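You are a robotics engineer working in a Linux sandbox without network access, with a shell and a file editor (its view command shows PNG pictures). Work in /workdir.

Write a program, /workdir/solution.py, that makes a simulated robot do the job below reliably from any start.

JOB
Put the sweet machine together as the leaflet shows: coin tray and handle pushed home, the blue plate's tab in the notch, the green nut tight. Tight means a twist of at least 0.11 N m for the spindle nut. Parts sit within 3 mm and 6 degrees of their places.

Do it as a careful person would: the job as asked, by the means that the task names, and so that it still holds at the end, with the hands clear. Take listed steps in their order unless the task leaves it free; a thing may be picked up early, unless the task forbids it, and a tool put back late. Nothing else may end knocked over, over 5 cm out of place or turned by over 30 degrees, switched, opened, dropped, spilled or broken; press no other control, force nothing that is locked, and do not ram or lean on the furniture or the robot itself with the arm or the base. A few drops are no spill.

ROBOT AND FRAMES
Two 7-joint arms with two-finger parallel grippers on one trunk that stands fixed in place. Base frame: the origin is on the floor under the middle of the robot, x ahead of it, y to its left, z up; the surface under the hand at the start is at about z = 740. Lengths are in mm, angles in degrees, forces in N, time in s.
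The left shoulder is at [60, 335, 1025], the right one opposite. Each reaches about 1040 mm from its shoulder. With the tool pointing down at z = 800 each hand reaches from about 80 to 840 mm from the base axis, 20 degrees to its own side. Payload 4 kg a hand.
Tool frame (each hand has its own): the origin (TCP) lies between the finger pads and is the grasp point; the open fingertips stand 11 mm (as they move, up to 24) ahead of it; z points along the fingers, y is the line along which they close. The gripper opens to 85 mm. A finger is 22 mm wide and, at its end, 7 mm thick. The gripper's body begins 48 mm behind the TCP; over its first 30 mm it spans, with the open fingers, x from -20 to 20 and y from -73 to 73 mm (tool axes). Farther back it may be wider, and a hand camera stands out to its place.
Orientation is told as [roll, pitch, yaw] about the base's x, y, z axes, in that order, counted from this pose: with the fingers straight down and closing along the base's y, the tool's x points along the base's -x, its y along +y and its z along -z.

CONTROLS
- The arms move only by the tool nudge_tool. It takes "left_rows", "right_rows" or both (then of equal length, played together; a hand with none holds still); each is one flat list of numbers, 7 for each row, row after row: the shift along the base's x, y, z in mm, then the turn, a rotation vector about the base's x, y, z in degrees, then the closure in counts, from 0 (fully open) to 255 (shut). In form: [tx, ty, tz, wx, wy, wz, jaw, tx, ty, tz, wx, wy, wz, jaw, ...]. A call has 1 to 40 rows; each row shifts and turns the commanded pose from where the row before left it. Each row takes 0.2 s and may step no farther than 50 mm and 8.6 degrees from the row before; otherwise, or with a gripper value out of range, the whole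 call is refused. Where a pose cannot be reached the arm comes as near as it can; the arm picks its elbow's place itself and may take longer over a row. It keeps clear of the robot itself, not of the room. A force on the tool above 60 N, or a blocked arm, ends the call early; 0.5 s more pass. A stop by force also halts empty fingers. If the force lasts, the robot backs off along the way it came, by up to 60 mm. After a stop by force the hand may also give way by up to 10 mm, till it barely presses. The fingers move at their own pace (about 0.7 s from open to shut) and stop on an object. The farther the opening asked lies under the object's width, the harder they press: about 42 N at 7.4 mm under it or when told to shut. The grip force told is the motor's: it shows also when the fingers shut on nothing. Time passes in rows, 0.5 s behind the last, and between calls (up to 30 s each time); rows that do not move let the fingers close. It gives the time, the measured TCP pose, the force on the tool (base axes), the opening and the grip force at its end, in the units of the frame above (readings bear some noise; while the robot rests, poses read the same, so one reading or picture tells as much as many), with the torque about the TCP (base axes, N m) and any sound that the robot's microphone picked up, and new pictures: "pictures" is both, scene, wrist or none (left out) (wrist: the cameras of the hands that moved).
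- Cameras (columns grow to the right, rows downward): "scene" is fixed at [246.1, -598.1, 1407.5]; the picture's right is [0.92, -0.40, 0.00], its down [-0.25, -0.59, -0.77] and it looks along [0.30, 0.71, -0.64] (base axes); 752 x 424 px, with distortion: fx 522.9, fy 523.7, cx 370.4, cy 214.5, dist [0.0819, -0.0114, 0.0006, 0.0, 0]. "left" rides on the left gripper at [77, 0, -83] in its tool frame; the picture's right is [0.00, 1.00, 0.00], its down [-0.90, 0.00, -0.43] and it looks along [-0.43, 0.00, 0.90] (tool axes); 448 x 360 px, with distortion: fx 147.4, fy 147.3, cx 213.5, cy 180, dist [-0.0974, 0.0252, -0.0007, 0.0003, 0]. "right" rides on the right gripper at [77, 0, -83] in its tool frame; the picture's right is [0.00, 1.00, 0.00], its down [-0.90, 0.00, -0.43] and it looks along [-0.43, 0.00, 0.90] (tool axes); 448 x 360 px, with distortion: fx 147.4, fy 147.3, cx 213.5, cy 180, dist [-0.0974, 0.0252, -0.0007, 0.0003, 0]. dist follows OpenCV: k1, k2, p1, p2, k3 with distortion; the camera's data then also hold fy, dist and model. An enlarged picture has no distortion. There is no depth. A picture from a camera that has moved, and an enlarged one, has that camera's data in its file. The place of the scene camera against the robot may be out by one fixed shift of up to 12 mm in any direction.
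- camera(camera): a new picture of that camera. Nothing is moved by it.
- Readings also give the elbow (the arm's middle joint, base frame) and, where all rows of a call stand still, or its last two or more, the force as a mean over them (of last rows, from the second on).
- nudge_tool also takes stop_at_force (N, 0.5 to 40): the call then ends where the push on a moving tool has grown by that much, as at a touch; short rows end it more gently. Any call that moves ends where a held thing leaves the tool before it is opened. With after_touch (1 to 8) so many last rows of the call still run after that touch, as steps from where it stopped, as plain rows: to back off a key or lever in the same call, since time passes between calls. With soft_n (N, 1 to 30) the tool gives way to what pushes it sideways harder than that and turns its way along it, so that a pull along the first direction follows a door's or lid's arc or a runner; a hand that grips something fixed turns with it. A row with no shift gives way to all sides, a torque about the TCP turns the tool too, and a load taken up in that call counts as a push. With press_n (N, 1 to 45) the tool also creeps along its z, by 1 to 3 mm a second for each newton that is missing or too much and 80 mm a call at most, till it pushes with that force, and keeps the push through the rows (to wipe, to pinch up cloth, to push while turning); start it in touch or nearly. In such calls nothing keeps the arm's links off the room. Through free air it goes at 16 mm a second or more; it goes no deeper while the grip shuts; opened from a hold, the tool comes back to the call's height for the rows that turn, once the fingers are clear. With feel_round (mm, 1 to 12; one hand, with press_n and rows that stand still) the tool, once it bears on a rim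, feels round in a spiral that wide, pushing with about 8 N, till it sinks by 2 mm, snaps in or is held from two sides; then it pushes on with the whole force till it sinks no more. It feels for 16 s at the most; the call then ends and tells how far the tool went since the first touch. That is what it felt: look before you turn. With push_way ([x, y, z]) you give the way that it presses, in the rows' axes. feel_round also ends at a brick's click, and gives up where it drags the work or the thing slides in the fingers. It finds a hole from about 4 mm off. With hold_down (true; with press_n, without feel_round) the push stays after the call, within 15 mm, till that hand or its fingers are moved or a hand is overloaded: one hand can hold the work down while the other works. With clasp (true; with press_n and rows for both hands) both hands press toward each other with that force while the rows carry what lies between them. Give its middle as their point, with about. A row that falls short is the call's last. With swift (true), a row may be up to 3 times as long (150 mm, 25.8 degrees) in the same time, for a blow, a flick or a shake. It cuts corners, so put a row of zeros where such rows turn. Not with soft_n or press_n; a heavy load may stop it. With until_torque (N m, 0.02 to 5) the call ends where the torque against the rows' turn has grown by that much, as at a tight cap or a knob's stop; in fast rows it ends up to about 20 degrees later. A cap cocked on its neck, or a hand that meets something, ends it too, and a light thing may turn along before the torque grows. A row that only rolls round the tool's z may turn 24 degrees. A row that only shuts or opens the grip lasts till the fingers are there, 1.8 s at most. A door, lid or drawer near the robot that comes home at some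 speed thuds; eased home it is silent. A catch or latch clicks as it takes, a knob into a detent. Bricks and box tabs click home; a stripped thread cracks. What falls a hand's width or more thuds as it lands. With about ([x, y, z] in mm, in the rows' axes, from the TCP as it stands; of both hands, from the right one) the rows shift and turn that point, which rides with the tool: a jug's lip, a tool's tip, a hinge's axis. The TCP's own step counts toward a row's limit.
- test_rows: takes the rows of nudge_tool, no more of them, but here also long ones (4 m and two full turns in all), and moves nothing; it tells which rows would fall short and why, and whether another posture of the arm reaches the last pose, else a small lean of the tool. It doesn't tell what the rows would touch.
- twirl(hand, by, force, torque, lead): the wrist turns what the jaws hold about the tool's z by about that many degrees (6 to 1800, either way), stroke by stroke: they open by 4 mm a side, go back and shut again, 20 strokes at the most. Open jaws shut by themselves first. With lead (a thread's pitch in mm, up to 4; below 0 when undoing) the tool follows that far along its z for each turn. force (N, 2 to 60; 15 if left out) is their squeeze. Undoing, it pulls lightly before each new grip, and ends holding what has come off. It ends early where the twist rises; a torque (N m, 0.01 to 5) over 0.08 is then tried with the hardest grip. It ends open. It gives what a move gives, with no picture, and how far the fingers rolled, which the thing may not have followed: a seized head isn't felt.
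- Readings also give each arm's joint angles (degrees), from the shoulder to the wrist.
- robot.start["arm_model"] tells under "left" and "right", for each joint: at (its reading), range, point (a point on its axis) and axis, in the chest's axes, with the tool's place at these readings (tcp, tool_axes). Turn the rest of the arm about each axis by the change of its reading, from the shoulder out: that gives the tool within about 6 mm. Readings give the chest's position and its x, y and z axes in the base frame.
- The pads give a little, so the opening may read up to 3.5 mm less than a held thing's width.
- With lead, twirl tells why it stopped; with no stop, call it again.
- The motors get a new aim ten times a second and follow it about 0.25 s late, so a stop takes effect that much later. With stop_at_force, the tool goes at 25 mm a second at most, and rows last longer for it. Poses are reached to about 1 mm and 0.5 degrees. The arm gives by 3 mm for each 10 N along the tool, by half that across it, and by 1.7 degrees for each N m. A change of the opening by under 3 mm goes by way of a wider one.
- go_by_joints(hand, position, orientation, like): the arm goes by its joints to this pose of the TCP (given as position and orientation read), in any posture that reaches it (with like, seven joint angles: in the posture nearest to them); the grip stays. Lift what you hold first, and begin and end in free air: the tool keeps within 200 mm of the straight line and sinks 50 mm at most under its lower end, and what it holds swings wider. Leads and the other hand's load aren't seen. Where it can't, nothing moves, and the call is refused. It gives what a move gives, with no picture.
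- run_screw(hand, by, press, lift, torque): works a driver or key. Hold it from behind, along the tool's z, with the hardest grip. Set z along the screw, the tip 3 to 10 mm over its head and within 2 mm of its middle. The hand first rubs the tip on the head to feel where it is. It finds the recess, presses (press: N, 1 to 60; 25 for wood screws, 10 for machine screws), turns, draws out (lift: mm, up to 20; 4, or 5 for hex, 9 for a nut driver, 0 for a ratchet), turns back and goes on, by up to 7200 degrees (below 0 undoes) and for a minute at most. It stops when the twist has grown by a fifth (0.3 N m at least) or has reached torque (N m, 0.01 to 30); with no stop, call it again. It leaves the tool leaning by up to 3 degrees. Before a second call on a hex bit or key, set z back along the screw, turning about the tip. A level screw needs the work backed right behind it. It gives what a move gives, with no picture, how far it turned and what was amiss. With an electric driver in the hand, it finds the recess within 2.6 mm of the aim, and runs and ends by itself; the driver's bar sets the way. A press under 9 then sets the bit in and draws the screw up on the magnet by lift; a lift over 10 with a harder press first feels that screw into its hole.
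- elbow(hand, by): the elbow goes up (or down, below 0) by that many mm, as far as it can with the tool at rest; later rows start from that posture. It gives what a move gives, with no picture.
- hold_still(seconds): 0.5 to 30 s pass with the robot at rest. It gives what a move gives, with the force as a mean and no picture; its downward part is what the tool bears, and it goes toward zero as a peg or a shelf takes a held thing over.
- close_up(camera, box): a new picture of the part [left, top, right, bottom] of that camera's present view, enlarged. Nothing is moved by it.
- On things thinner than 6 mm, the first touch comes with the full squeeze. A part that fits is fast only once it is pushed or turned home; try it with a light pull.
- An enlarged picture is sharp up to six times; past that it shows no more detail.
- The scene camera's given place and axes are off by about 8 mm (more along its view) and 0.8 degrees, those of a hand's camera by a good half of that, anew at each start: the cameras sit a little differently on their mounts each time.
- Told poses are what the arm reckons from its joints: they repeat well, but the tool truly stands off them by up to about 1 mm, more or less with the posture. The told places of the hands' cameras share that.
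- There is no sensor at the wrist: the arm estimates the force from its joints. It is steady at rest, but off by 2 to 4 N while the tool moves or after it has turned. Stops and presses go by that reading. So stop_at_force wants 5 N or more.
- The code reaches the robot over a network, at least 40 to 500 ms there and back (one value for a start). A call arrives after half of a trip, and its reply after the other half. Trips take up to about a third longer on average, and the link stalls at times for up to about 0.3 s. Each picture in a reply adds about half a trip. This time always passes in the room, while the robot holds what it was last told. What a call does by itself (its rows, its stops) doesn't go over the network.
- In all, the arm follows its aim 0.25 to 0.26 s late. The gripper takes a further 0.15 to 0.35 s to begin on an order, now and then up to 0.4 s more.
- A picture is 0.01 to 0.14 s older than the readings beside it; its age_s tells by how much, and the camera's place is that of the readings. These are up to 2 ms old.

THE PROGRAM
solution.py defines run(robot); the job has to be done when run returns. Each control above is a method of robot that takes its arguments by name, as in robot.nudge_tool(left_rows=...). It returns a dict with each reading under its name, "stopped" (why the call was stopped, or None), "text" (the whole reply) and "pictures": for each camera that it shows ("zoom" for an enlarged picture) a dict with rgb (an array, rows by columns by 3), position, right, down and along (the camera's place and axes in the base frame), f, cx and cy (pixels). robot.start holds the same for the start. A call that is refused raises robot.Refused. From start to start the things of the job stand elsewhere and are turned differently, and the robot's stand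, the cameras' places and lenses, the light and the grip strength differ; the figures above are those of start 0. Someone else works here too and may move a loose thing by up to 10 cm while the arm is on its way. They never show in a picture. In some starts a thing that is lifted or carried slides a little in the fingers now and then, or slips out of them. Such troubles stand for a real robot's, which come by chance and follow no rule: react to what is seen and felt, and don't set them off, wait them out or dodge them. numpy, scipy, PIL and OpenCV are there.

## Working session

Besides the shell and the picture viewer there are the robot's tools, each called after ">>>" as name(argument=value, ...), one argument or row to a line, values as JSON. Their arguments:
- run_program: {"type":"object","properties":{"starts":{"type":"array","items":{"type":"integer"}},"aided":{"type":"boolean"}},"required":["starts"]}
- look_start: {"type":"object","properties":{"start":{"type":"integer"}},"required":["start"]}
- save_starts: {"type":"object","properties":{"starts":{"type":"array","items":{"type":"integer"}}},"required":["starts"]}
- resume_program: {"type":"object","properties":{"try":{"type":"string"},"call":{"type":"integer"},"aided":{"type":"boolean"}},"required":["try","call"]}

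Start 0 reads:
t: 0.0
left_position: [410.9, 206.0, 1098.7]
left_orientation: [0.0, 0.0, 0.0]
left_ft_force: [0.0, 0.0, 0.0]
left_ft_torque: [0.0, 0.0, 0.0]
left_finger_gap: 85.2
left_gripper_force: 0.1
left_joint angles: [-0.5, 9.5, -23.8, 87.2, 3.8, 84.1, 156.6]
left_elbow: [126.9, 337.1, 1439.9]
right_position: [414.0, -200.5, 1127.0]
right_orientation: [0.0, -0.1, 0.0]
right_ft_force: [0.0, 0.0, 0.0]
right_ft_torque: [0.0, 0.0, 0.0]
right_finger_gap: 85.2
right_gripper_force: 0.1
right_joint angles: [-26.2, 17.2, -63.5, 81.0, 15.4, 91.0, 144.0]
right_elbow: [163.1, -390.9, 1428.0]
chest position: [0.0, -0.1, 1024.7]
chest axes: [[1.0, 0.0, 0.0], [0.0, 1.0, 0.0], [0.0, 0.0, 1.0]]
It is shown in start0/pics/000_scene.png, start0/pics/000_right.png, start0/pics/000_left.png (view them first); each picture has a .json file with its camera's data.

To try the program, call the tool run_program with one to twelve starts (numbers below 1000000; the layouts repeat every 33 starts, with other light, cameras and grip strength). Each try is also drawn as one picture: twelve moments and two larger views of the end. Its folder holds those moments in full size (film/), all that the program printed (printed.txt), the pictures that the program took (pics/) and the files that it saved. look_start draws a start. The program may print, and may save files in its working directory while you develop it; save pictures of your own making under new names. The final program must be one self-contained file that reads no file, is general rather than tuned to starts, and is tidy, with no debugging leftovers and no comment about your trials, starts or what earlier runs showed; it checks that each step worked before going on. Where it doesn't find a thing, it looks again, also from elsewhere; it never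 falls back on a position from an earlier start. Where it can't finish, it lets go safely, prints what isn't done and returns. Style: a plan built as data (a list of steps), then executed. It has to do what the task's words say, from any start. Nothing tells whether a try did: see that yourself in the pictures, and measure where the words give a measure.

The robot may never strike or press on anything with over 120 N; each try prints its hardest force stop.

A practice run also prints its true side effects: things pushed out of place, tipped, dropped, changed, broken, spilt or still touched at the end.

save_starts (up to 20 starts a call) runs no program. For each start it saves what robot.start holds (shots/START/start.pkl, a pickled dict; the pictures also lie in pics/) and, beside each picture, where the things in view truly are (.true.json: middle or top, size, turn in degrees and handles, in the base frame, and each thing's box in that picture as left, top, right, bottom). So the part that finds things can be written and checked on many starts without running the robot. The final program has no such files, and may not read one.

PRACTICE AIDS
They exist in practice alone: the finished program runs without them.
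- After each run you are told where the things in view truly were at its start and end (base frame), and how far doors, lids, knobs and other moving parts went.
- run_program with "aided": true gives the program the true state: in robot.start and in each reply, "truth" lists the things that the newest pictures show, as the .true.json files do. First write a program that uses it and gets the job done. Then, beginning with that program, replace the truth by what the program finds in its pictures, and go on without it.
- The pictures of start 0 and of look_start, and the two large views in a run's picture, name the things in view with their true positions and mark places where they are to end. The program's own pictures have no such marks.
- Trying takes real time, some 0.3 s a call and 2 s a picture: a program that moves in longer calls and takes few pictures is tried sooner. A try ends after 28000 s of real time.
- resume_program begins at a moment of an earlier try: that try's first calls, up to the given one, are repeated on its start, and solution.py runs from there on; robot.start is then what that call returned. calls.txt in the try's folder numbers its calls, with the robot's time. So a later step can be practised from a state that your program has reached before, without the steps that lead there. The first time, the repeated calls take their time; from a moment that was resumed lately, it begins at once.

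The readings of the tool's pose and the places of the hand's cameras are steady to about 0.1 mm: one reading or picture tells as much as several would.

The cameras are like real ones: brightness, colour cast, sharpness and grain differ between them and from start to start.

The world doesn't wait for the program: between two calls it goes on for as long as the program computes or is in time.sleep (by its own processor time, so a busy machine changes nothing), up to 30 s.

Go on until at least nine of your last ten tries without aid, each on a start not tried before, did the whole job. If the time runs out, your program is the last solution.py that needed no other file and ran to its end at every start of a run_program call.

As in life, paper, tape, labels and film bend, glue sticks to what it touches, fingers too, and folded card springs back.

```bash
cd /workdir; ls -laR . | head -60; cat start0/pics/*.json; nproc; python3 -c "import cv2, scipy, numpy; print(cv2.__version__, scipy.__version__, numpy.__version__)"
```

```text
.:
total 16
drwxr-xr-x  4 agent agent 4096 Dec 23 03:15 .
drwxr-xr-x 22 root  root  4096 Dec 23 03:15 ..
drwxr-xr-x  2 agent agent 4096 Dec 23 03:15 pics
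drwxr-xr-x  3 agent agent 4096 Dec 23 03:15 start0

./pics:
total 8
drwxr-xr-x 2 agent agent 4096 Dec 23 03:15 .
drwxr-xr-x 4 agent agent 4096 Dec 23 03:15 ..

./start0:
total 12
drwxr-xr-x 3 agent agent 4096 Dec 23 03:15 .
drwxr-xr-x 4 agent agent 4096 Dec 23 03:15 ..
drwxr-xr-x 2 agent agent 4096 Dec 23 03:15 pics

./start0/pics:
total 1004
drwxr-xr-x 2 agent agent   4096 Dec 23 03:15 .
drwxr-xr-x 3 agent agent   4096 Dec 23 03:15 ..
-rw-r--r-- 1 agent agent    273 Jan  1  1970 000_left.json
-rw-r--r-- 1 agent agent 260635 Jan  1  1970 000_left.png
-rw-r--r-- 1 agent agent    275 Jan  1  1970 000_right.json
-rw-r--r-- 1 agent agent 236672 Jan  1  1970 000_right.png
-rw-r--r-- 1 agent agent    272 Jan  1  1970 000_scene.json
-rw-r--r-- 1 agent agent 505957 Jan  1  1970 000_scene.png
{"position": [333.5, 206.0, 1182.4], "right": [0.001, 1.0, -0.0012], "down": [0.9028, -0.0004, 0.4302], "along": [0.4302, -0.0015, -0.9028], "f": 147.4, "cx": 213.5, "cy": 180.0, "fy": 147.3, "dist": [-0.0974, 0.0252, -0.0007, 0.0003, 0], "model": "radial", "age_s": 0.029}{"position": [336.8, -200.1, 1209.7], "right": [0.0008, 1.0, -0.0002], "down": [0.9019, -0.0007, 0.4319], "along": [0.4319, -0.0005, -0.9019], "f": 147.4, "cx": 213.5, "cy": 180.0, "fy": 147.3, "dist": [-0.0974, 0.0252, -0.0007, 0.0003, 0], "model": "radial", "age_s": 0.037}{"position": [246.1, -598.1, 1407.5], "right": [0.9186, -0.3952, 0.0], "down": [-0.2519, -0.5856, -0.7705], "along": [0.3045, 0.7077, -0.6375], "f": 522.9, "cx": 370.4, "cy": 214.5, "fy": 523.7, "dist": [0.0819, -0.0114, 0.0006, 0.0, 0], "model": "radial", "age_s": 0.025}2
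4.12.0 1.16.1 2.3.5
```

View /workdir/start0/pics/000_scene.png

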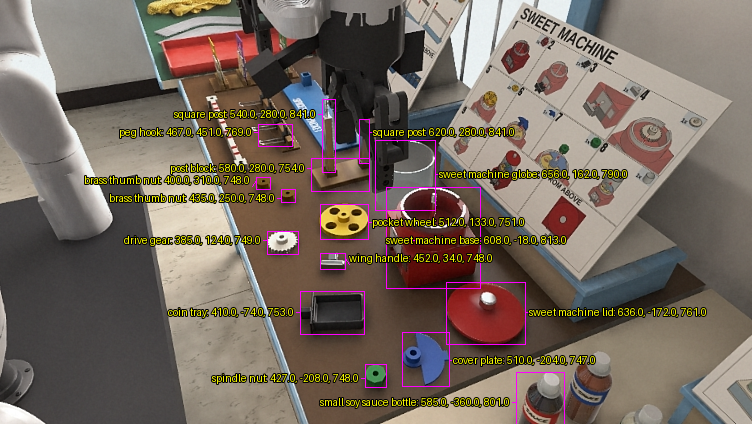

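View /workdir/start0/pics/000_right.png

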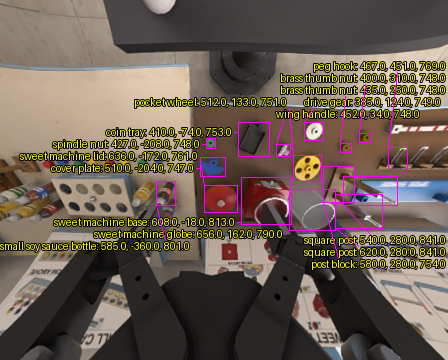

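View /workdir/start0/pics/000_left.png

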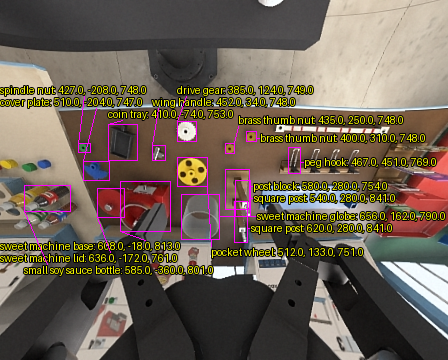

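>>> save_starts(
  starts=[0,1,2,3,4,5,6,7,8,9,10,11,12,13,14,15,16,17,18,19],
)

```text
shots/0: start.pkl, pics/000_scene.true.json, pics/000_right.true.json, pics/000_left.true.json
shots/1: start.pkl, pics/000_scene.true.json, pics/000_right.true.json, pics/000_left.true.json
shots/2: start.pkl, pics/000_scene.true.json, pics/000_right.true.json, pics/000_left.true.json
shots/3: start.pkl, pics/000_scene.true.json, pics/000_right.true.json, pics/000_left.true.json
shots/4: start.pkl, pics/000_scene.true.json, pics/000_right.true.json, pics/000_left.true.json
shots/5: start.pkl, pics/000_scene.true.json, pics/000_right.true.json, pics/000_left.true.json
shots/6: start.pkl, pics/000_scene.true.json, pics/000_right.true.json, pics/000_left.true.json
shots/7: start.pkl, pics/000_scene.true.json, pics/000_right.true.json, pics/000_left.true.json
shots/8: start.pkl, pics/000_scene.true.json, pics/000_right.true.json, pics/000_left.true.json
shots/9: start.pkl, pics/000_scene.true.json, pics/000_right.true.json, pics/000_left.true.json
shots/10: start.pkl, pics/000_scene.true.json, pics/000_right.true.json, pics/000_left.true.json
shots/11: start.pkl, pics/000_scene.true.json, pics/000_right.true.json, pics/000_left.true.json
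shots/12: start.pkl, pics/000_scene.true.json, pics/000_right.true.json, pics/000_left.true.json
shots/13: start.pkl, pics/000_scene.true.json, pics/000_right.true.json, pics/000_left.true.json
shots/14: start.pkl, pics/000_scene.true.json, pics/000_right.true.json, pics/000_left.true.json
shots/15: start.pkl, pics/000_scene.true.json, pics/000_right.true.json, pics/000_left.true.json
shots/16: start.pkl, pics/000_scene.true.json, pics/000_right.true.json, pics/000_left.true.json
shots/17: start.pkl, pics/000_scene.true.json, pics/000_right.true.json, pics/000_left.true.json
shots/18: start.pkl, pics/000_scene.true.json, pics/000_right.true.json, pics/000_left.true.json
shots/19: start.pkl, pics/000_scene.true.json, pics/000_right.true.json, pics/000_left.true.json
```

```bash
cd /workdir; cat > solution.py <<'EOF'
import numpy as np
def run(robot):
    for k,v in robot.start.items():
        if k not in('pictures',): print(k, ':', v)
    for box in ([430,0,752,290],[480,20,580,100],[540,40,640,120],[570,55,710,170],[460,60,560,160],[520,110,680,220],[470,140,640,270],
                [380,170,500,300],[290,280,380,340],[310,240,360,280],[260,220,310,260],[310,195,380,245],[390,320,470,395],[355,355,400,395],[440,275,535,350],[370,130,450,215]):
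        r=robot.close_up(camera='scene',box=box)
        print(r['text'])
EOF
```

```text
(no output)
```

>>> run_program(
  starts=[0],
  aided=true,
)

```text
start 0: the program ran to its end; ended at 1 s after 16 calls; force stops 0; side effects: none; picture: runs/002_start0/film.png
truly, at the start (base frame, mm): sweet machine base middle [608.0, -18.0, 813.0], turned -98.0 degrees; coin tray middle [410.0, -74.0, 753.0], turned -112.0 degrees; wing handle middle [452.0, 34.0, 748.0], turned -26.0 degrees; drive gear middle [385.0, 124.0, 749.0], turned -126.0 degrees; pocket wheel middle [512.0, 133.0, 751.0], turned -75.0 degrees; cover plate middle [510.0, -204.0, 747.0], turned -109.0 degrees; sweet machine globe middle [656.0, 162.0, 790.0], turned -91.0 degrees; sweet machine lid middle [636.0, -172.0, 761.0], turned -178.0 degrees; spindle nut middle [427.0, -208.0, 748.0], turned -76.0 degrees; square post middle [540.0, 280.0, 841.0], turned -90.0 degrees; square post middle [620.0, 280.0, 841.0], turned -90.0 degrees; brass thumb nut middle [435.0, 250.0, 748.0], turned 90.0 degrees; brass thumb nut middle [400.0, 310.0, 748.0], turned 90.0 degrees; post block middle [580.0, 280.0, 754.0], turned -90.0 degrees; small soy sauce bottle middle [585.0, -360.0, 801.0], turned 3.0 degrees; peg hook middle [467.0, 451.0, 769.0], turned -90.0 degrees
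truly, at the end (base frame, mm): sweet machine base middle [608.0, -18.0, 813.0], turned -98.0 degrees; coin tray middle [410.0, -74.0, 753.0], turned -112.0 degrees; wing handle middle [452.0, 34.0, 748.0], turned -26.0 degrees; drive gear middle [385.0, 124.0, 749.0], turned -126.0 degrees; pocket wheel middle [512.0, 133.0, 751.0], turned -75.0 degrees; cover plate middle [510.0, -204.0, 747.0], turned -109.0 degrees; sweet machine globe middle [656.0, 162.0, 790.0], turned -91.0 degrees; sweet machine lid middle [636.0, -172.0, 761.0], turned -178.0 degrees; spindle nut middle [427.0, -208.0, 748.0], turned -76.0 degrees; square post middle [540.0, 280.0, 841.0], turned -90.0 degrees; square post middle [620.0, 280.0, 841.0], turned -90.0 degrees; brass thumb nut middle [435.0, 250.0, 748.0], turned 90.0 degrees; brass thumb nut middle [400.0, 310.0, 748.0], turned 90.0 degrees; post block middle [580.0, 280.0, 754.0], turned -90.0 degrees; small soy sauce bottle middle [585.0, -360.0, 801.0], turned 3.0 degrees; peg hook middle [467.0, 451.0, 769.0], turned -90.0 degrees
e': 'small soy sauce bottle', 'centre': [585.0, -360.0, 801.0], 'size': [42.0, 42.0, 122.0], 'yaw': 3.0, 'tilt': 0, 'foot_top_z': [740.0, 862.0]}, {'name': 'peg hook', 'centre': [467.0, 451.0, 769.0], 'size': [18.0, 74.0, 42.0], 'yaw': -90.0, 'tilt': 1, 'foot_top_z': [747.0, 791.0]}]
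arm_model : {'left': {'at': [-0.51, 9.48, -23.82, 87.23, 3.8, 84.11, 156.63], 'range': [[-175.0, 175.0], [-126.0, 126.0], [-175.0, 175.0], [2.0, 145.0], [-175.0, 175.0], [-117.0, 117.0], [-175.0, 175.0]], 'point': [[60.0, 330.0, -128.4], [60.0, 335.4, 0.0], [94.5, 342.1, 207.5], [126.7, 336.5, 415.4], [314.4, 248.3, 394.4], [411.1, 206.2, 383.6], [410.9, 206.0, 216.1]], 'axis': [[0.0, 0.0, -1.0], [-0.0089, 1.0, 0.0], [0.1646, 0.0015, 0.9864], [0.3902, 0.9183, -0.0665], [0.9128, -0.3953, -0.1028], [0.3973, 0.9177, -0.0005], [-0.0004, -0.0003, -1.0]], 'slides': [False, False, False, False, False, False, False], 'tcp': [410.9, 206.0, 74.1], 'tool_axes': [[-1.0, 0.0007, 0.0004], [0.0007, 1.0, -0.0003], [-0.0004, -0.0003, -1.0]]}, 'right': {'at': [-26.21, 17.21, -63.51, 80.96, 15.38, 91.04, 144.04], 'range': [[-175.0, 175.0], [-126.0, 126.0], [-175.0, 175.0], [2.0, 145.0], [-175.0, 175.0], [-117.0, 117.0], [-175.0, 175.0]], 'point': [[60.0, -330.0, -128.4], [57.6, -334.8, 0.0], [110.7, -368.0, 201.0], [162.9, -390.6, 403.6], [328.0, -263.3, 409.4], [413.7, -201.0, 411.5], [413.8, -200.8, 244.0]], 'axis': [[0.0, 0.0, 1.0], [0.4416, 0.8972, 0.0], [-0.2655, 0.1307, -0.9552], [-0.5701, 0.7777, 0.2649], [-0.8096, -0.5867, -0.0197], [-0.5868, 0.8097, -0.0003], [-0.0014, -0.0006, 1.0]], 'slides': [False, False, False, False, False, False, False], 'tcp': [414.0, -200.7, 102.0], 'tool_axes': [[-1.0, 0.0004, -0.0014], [0.0004, 1.0, 0.0006], [0.0014, 0.0006, -1.0]]}}
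1.47 times; it has an f, cx and cy of its own
5.32 times; it has an f, cx and cy of its own
5.32 times; it has an f, cx and cy of its own
3.71 times; it has an f, cx and cy of its own
4.24 times; it has an f, cx and cy of its own
3.87 times; it has an f, cx and cy of its own
3.25 times; it has an f, cx and cy of its own
3.25 times; it has an f, cx and cy of its own
7.07 times; it has an f, cx and cy of its own
10.55 times; it has an f, cx and cy of its own
10.55 times; it has an f, cx and cy of its own
8.42 times; it has an f, cx and cy of its own
5.70 times; it has an f, cx and cy of its own
10.78 times; it has an f, cx and cy of its own
5.64 times; it has an f, cx and cy of its own
4.97 times; it has an f, cx and cy of its own
```

```bash
cd /workdir; ls -R runs/002_start0 | head -80; cat runs/002_start0/printed.txt | head -40; cat shots/0/pics/000_scene.true.json; ls shots/0/pics
```

```text
runs/002_start0:
calls.txt
film
film.png
pics
printed.txt
solution.py

runs/002_start0/film:
00_0s.png
01_0s.png
02_0s.png
03_0s.png
04_0s.png
05_0s.png
06_1s.png
07_1s.png
08_1s.png
09_1s.png
10_1s.png
11_1s.png

runs/002_start0/pics:
000_left.json
000_left.png
000_right.json
000_right.png
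000_scene.json
000_scene.png
001_zoom.json
001_zoom.png
002_zoom.json
002_zoom.png
003_zoom.json
003_zoom.png
004_zoom.json
004_zoom.png
005_zoom.json
005_zoom.png
006_zoom.json
006_zoom.png
007_zoom.json
007_zoom.png
008_zoom.json
008_zoom.png
009_zoom.json
009_zoom.png
010_zoom.json
010_zoom.png
011_zoom.json
011_zoom.png
012_zoom.json
012_zoom.png
013_zoom.json
013_zoom.png
014_zoom.json
014_zoom.png
015_zoom.json
015_zoom.png
016_zoom.json
016_zoom.png
stopped : None
text : t: 0.0
left_position: [410.9, 206.0, 1098.7]
left_orientation: [0.0, 0.0, 0.0]
left_ft_force: [0.0, 0.0, 0.0]
left_ft_torque: [0.0, 0.0, 0.0]
left_finger_gap: 85.2
left_gripper_force: 0.1
left_joint angles: [-0.5, 9.5, -23.8, 87.2, 3.8, 84.1, 156.6]
left_elbow: [126.9, 337.1, 1439.9]
right_position: [414.0, -200.5, 1127.0]
right_orientation: [0.0, -0.1, 0.0]
right_ft_force: [0.0, 0.0, 0.0]
right_ft_torque: [0.0, 0.0, 0.0]
right_finger_gap: 85.2
right_gripper_force: 0.1
right_joint angles: [-26.2, 17.2, -63.5, 81.0, 15.4, 91.0, 144.0]
right_elbow: [163.1, -390.9, 1428.0]
chest position: [0.0, -0.1, 1024.7]
chest axes: [[1.0, 0.0, 0.0], [0.0, 1.0, 0.0], [0.0, 0.0, 1.0]]
t : 0.0
left_position : [410.9, 206.0, 1098.7]
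left_orientation : [0.0, 0.0, 0.0]
left_ft_force : [0.0, 0.0, 0.0]
left_ft_torque : [0.0, 0.0, 0.0]
left_finger_gap : 85.2
left_gripper_force : 0.1
left_joint angles : [-0.5, 9.5, -23.8, 87.2, 3.8, 84.1, 156.6]
left_elbow : [126.9, 337.1, 1439.9]
right_position : [414.0, -200.5, 1127.0]
right_orientation : [0.0, -0.1, 0.0]
right_ft_force : [0.0, 0.0, 0.0]
right_ft_torque : [0.0, 0.0, 0.0]
right_finger_gap : 85.2
right_gripper_force : 0.1
right_joint angles : [-26.2, 17.2, -63.5, 81.0, 15.4, 91.0, 144.0]
right_elbow : [163.1, -390.9, 1428.0]
chest position : [0.0, -0.1, 1024.7]
chest axes : [[1.0, 0.0, 0.0], [0.0, 1.0, 0.0], [0.0, 0.0, 1.0]]
truth : [{'name': 'sweet machine base', 'centre': [608.0, -18.0, 813.0], 'size': [124.0, 142.0, 145.0], 'yaw': -98.0, 'tilt': 0, 'foot_top_z': [740.0, 885.0]}, {'name': 'coin tray', 'centre': [410.0, -74.0, 753.0], 'size': [68.0, 100.0, 26.0], 'yaw': -112.0, 'tilt': 0, 'foot_top_z': [740.0, 766.0]}, {'name': 'wing handle', 'centre': [452.0, 34.0, 748.0], 'size': [44.0, 28.0, 16.0], 'yaw': -26.0, 'tilt': 0, 'foot_top_z': [740.0, 756.0]}, {'name': 'drive gear', 'centre': [385.0, 124.0, 749.0], 'size': [55.0, 55.0, 18.0], 'yaw': -126.0, 'tilt': 0, 'foot_top_z': [740.0, 758.0]}, {'name': 'pocket wheel', 'centre': [512.0, 133.0, 751.0], 'size': [94.0, 94.0, 22.0], 'yaw': -75.0, 'tilt': 0, 'foot_top_z': [740.0, 762.0]}, {'name': 'cover plate', 'centre': [510.0, -204.0, 747.0], 'size': [92.0, 69.0, 15.0], 'yaw': -109.0, 'tilt': 0, 'foot_top_z': [740.0, 755.0]}, {'name': 'sweet machine globe', 'centre': [656.0, 162.0, 790.0], 'size': [118.0, 118.0, 100.0], 'yaw': -91.0, 'tilt': 0, 'foot_top_z': [740.0, 840.0]}, {'name': 'sweet machine lid', 'centre': [636.0, -172.0, 761.0], 'size': [122.0, 122.0, 43.0], 'yaw': -178.0, 'tilt': 0, 'foot_top_z':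 [740.0, 783.0]}, {'name': 'spindle nut', 'centre': [427.0, -208.0, 748.0], 'size': [30.0, 30.0, 16.0], 'yaw': -76.0, 'tilt': 0, 'foot_top_z': [740.0, 756.0]}, {'name': 'square post', 'centre': [540.0, 280.0, 841.0], 'size': [16.0, 16.0, 178.0], 'yaw': -90.0, 'tilt': 0, 'foot_top_z': [752.0, 930.0]}, {'name': 'square post', 'centre': [620.0, 280.0, 841.0], 'size': [16.0, 16.0, 178.0], 'yaw': -90.0, 'tilt': 0, 'foot_top_z': [752.0, 930.0]}, {'name': 'brass thumb nut', 'centre': [435.0, 250.0, 748.0], 'size': [28.0, 28.0, 16.0], 'yaw': 90.0, 'tilt': 0, 'foot_top_z': [740.0, 756.0]}, {'name': 'brass thumb nut', 'centre': [400.0, 310.0, 748.0], 'size': [28.0, 28.0, 16.0], 'yaw': 90.0, 'tilt': 0, 'foot_top_z': [740.0, 756.0]}, {'name': 'post block', 'centre': [580.0, 280.0, 754.0], 'size': [70.0, 150.0, 28.0], 'yaw': -90.0, 'tilt': 0, 'foot_top_z': [740.0, 768.0]}, {'name': 'small soy sauce bottle', 'centre': [585.0, -360.0, 801.0], 'size': [42.0, 42.0, 122.0], 'yaw': 3.0, 'tilt': 0, 'foot_top_z': [740.0, 862.0]}, {'name': 'peg hook', 'centre': [467.0, 451.0, 769.0], 'size': [18.0, 74.0, 42.0], 'yaw': -90.0, 'tilt': 1, 'foot_top_z': [747.0, 791.0]}]
{"time_s": 0.0, "things": [{"name": "sweet machine base", "centre": [608.0, -18.0, 813.0], "size": [124.0, 142.0, 145.0], "yaw": -98.0, "tilt": 0, "foot_top_z": [740.0, 885.0], "box": [386, 187, 480, 288]}, {"name": "coin tray", "centre": [410.0, -74.0, 753.0], "size": [68.0, 100.0, 26.0], "yaw": -112.0, "tilt": 0, "foot_top_z": [740.0, 766.0], "box": [300, 291, 364, 334]}, {"name": "wing handle", "centre": [452.0, 34.0, 748.0], "size": [44.0, 28.0, 16.0], "yaw": -26.0, "tilt": 0, "foot_top_z": [740.0, 756.0], "box": [320, 253, 345, 269]}, {"name": "drive gear", "centre": [385.0, 124.0, 749.0], "size": [55.0, 55.0, 18.0], "yaw": -126.0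, "tilt": 0, "foot_top_z": [740.0, 758.0], "box": [267, 231, 298, 254]}, {"name": "pocket wheel", "centre": [512.0, 133.0, 751.0], "size": [94.0, 94.0, 22.0], "yaw": -75.0, "tilt": 0, "foot_top_z": [740.0, 762.0], "box": [320, 204, 368, 239]}, {"name": "cover plate", "centre": [510.0, -204.0, 747.0], "size": [92.0, 69.0, 15.0], "yaw": -109.0, "tilt": 0, "foot_top_z": [740.0, 755.0], "box": [402, 332, 449, 386]}, {"name": "sweet machine globe", "centre": [656.0, 162.0, 790.0], "size": [118.0, 118.0, 100.0], "yaw": -91.0, "tilt": 0, "foot_top_z": [740.0, 840.0], "box": [375, 140, 435, 210]}, {"name": "sweet machine lid", "centre": [636.0, -172.0, 761.0], "size": [122.0, 122.0, 43.0], "yaw": -178.0, "tilt": 0, "foot_top_z": [740.0, 783.0], "box": [446, 282, 525, 344]}, {"name": "spindle nut", "centre": [427.0, -208.0, 748.0], "size": [30.0, 30.0, 16.0], "yaw": -76.0, "tilt": 0, "foot_top_z": [740.0, 756.0], "box": [365, 364, 386, 387]}, {"name": "square post", "centre": [540.0, 280.0, 841.0], "size": [16.0, 16.0, 178.0], "yaw": -90.0, "tilt": 0, "foot_top_z": [752.0, 930.0], "box": [322, 99, 335, 172]}, {"name": "square post", "centre": [620.0, 280.0, 841.0], "size": [16.0, 16.0, 178.0], "yaw": -90.0, "tilt": 0, "foot_top_z": [752.0, 930.0], "box": [359, 119, 369, 163]}, {"name": "brass thumb nut", "centre": [435.0, 250.0, 748.0], "size": [28.0, 28.0, 16.0], "yaw": 90.0, "tilt": 0, "foot_top_z": [740.0, 756.0], "box": [281, 189, 295, 202]}, {"name": "brass thumb nut", "centre": [400.0, 310.0, 748.0], "size": [28.0, 28.0, 16.0], "yaw": 90.0, "tilt": 0, "foot_top_z": [740.0, 756.0], "box": [256, 177, 270, 189]}, {"name": "post block", "centre": [580.0, 280.0, 754.0], "size": [70.0, 150.0, 28.0], "yaw": -90.0, "tilt": 0, "foot_top_z": [740.0, 768.0], "box": [311, 158, 369, 191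]}, {"name": "small soy sauce bottle", "centre": [585.0, -360.0, 801.0], "size": [42.0, 42.0, 122.0], "yaw": 3.0, "tilt": 0, "foot_top_z": [740.0, 862.0], "box": [516, 372, 564, 433]}, {"name": "peg hook", "centre": [467.0, 451.0, 769.0], "size": [18.0, 74.0, 42.0], "yaw": -90.0, "tilt": 1, "foot_top_z": [747.0, 791.0], "box": [258, 124, 292, 146]}]}000_left.json
000_left.png
000_left.true.json
000_right.json
000_right.png
000_right.true.json
000_scene.json
000_scene.png
000_scene.true.json
```

View /workdir/runs/002_start0/pics/001_zoom.png

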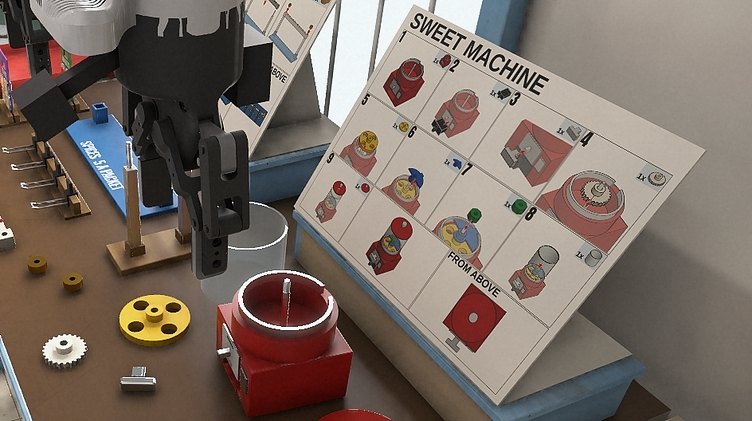

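View /workdir/runs/002_start0/pics/002_zoom.png

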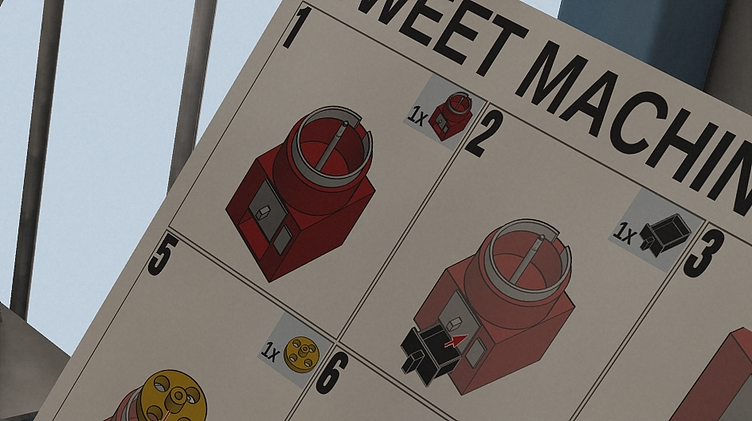

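View /workdir/runs/002_start0/pics/004_zoom.png

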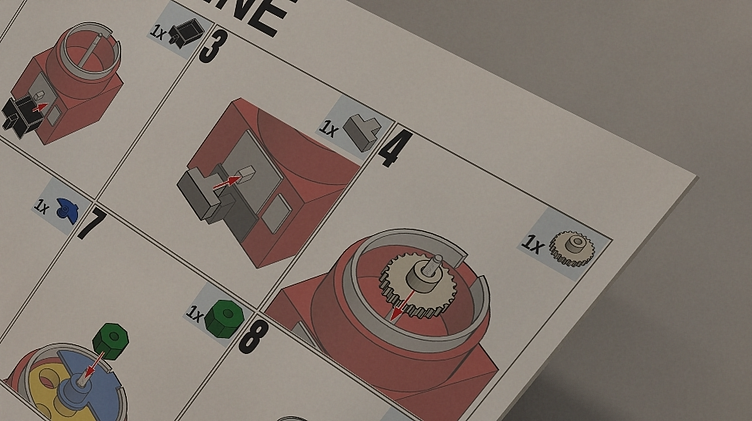

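View /workdir/runs/002_start0/film.png

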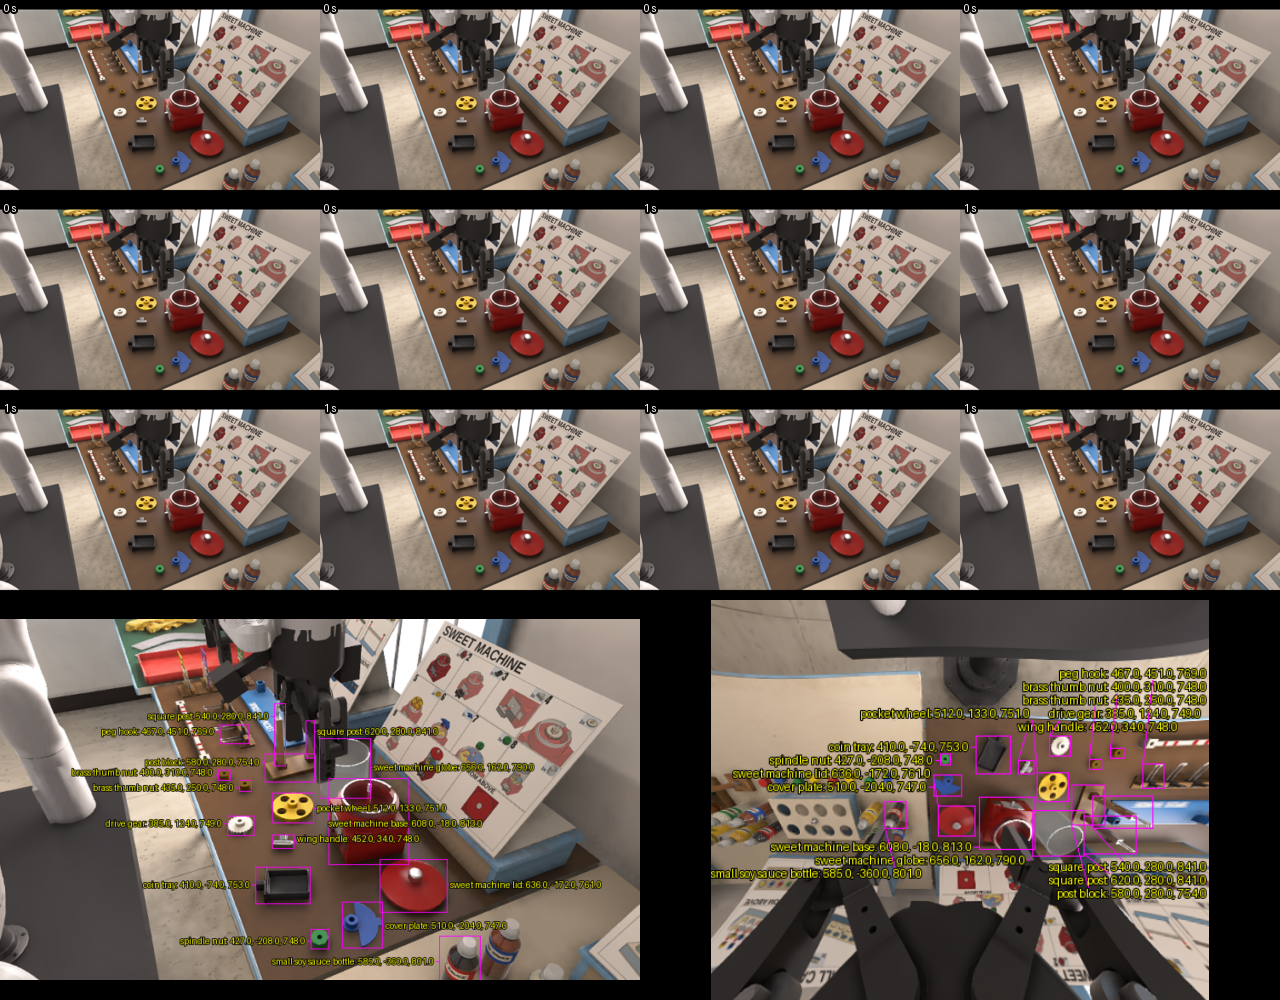

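```bash
cd /workdir; mkdir -p tools tmp; cat > tools/mont.py <<'EOF'
import sys, cv2, numpy as np
def mont(files, out, cols=2, scale=1.0):
    ims=[cv2.imread(f) if isinstance(f,str) else f for f in files]
    if scale!=1: ims=[cv2.resize(i,None,fx=scale,fy=scale,interpolation=cv2.INTER_AREA if scale<1 else cv2.INTER_CUBIC) for i in ims]
    h=max(i.shape[0] for i in ims); w=max(i.shape[1] for i in ims)
    rows=(len(ims)+cols-1)//cols
    M=np.zeros((rows*h,cols*w,3),np.uint8)
    for k,i in enumerate(ims):
        M[k//cols*h:k//cols*h+i.shape[0],k%cols*w:k%cols*w+i.shape[1]]=i
    cv2.imwrite(out,M)
if __name__=='__main__':
    mont(sys.argv[4:],sys.argv[1],int(sys.argv[2]),float(sys.argv[3]))
EOF
P=runs/002_start0/pics; python3 tools/mont.py tmp/a.png 2 1 $P/005_zoom.png $P/006_zoom.png $P/007_zoom.png $P/008_zoom.png;  python3 tools/mont.py tmp/b.png 2 1 $P/009_zoom.png $P/01[0-6]_zoom.png
```

```text
(no output)
```

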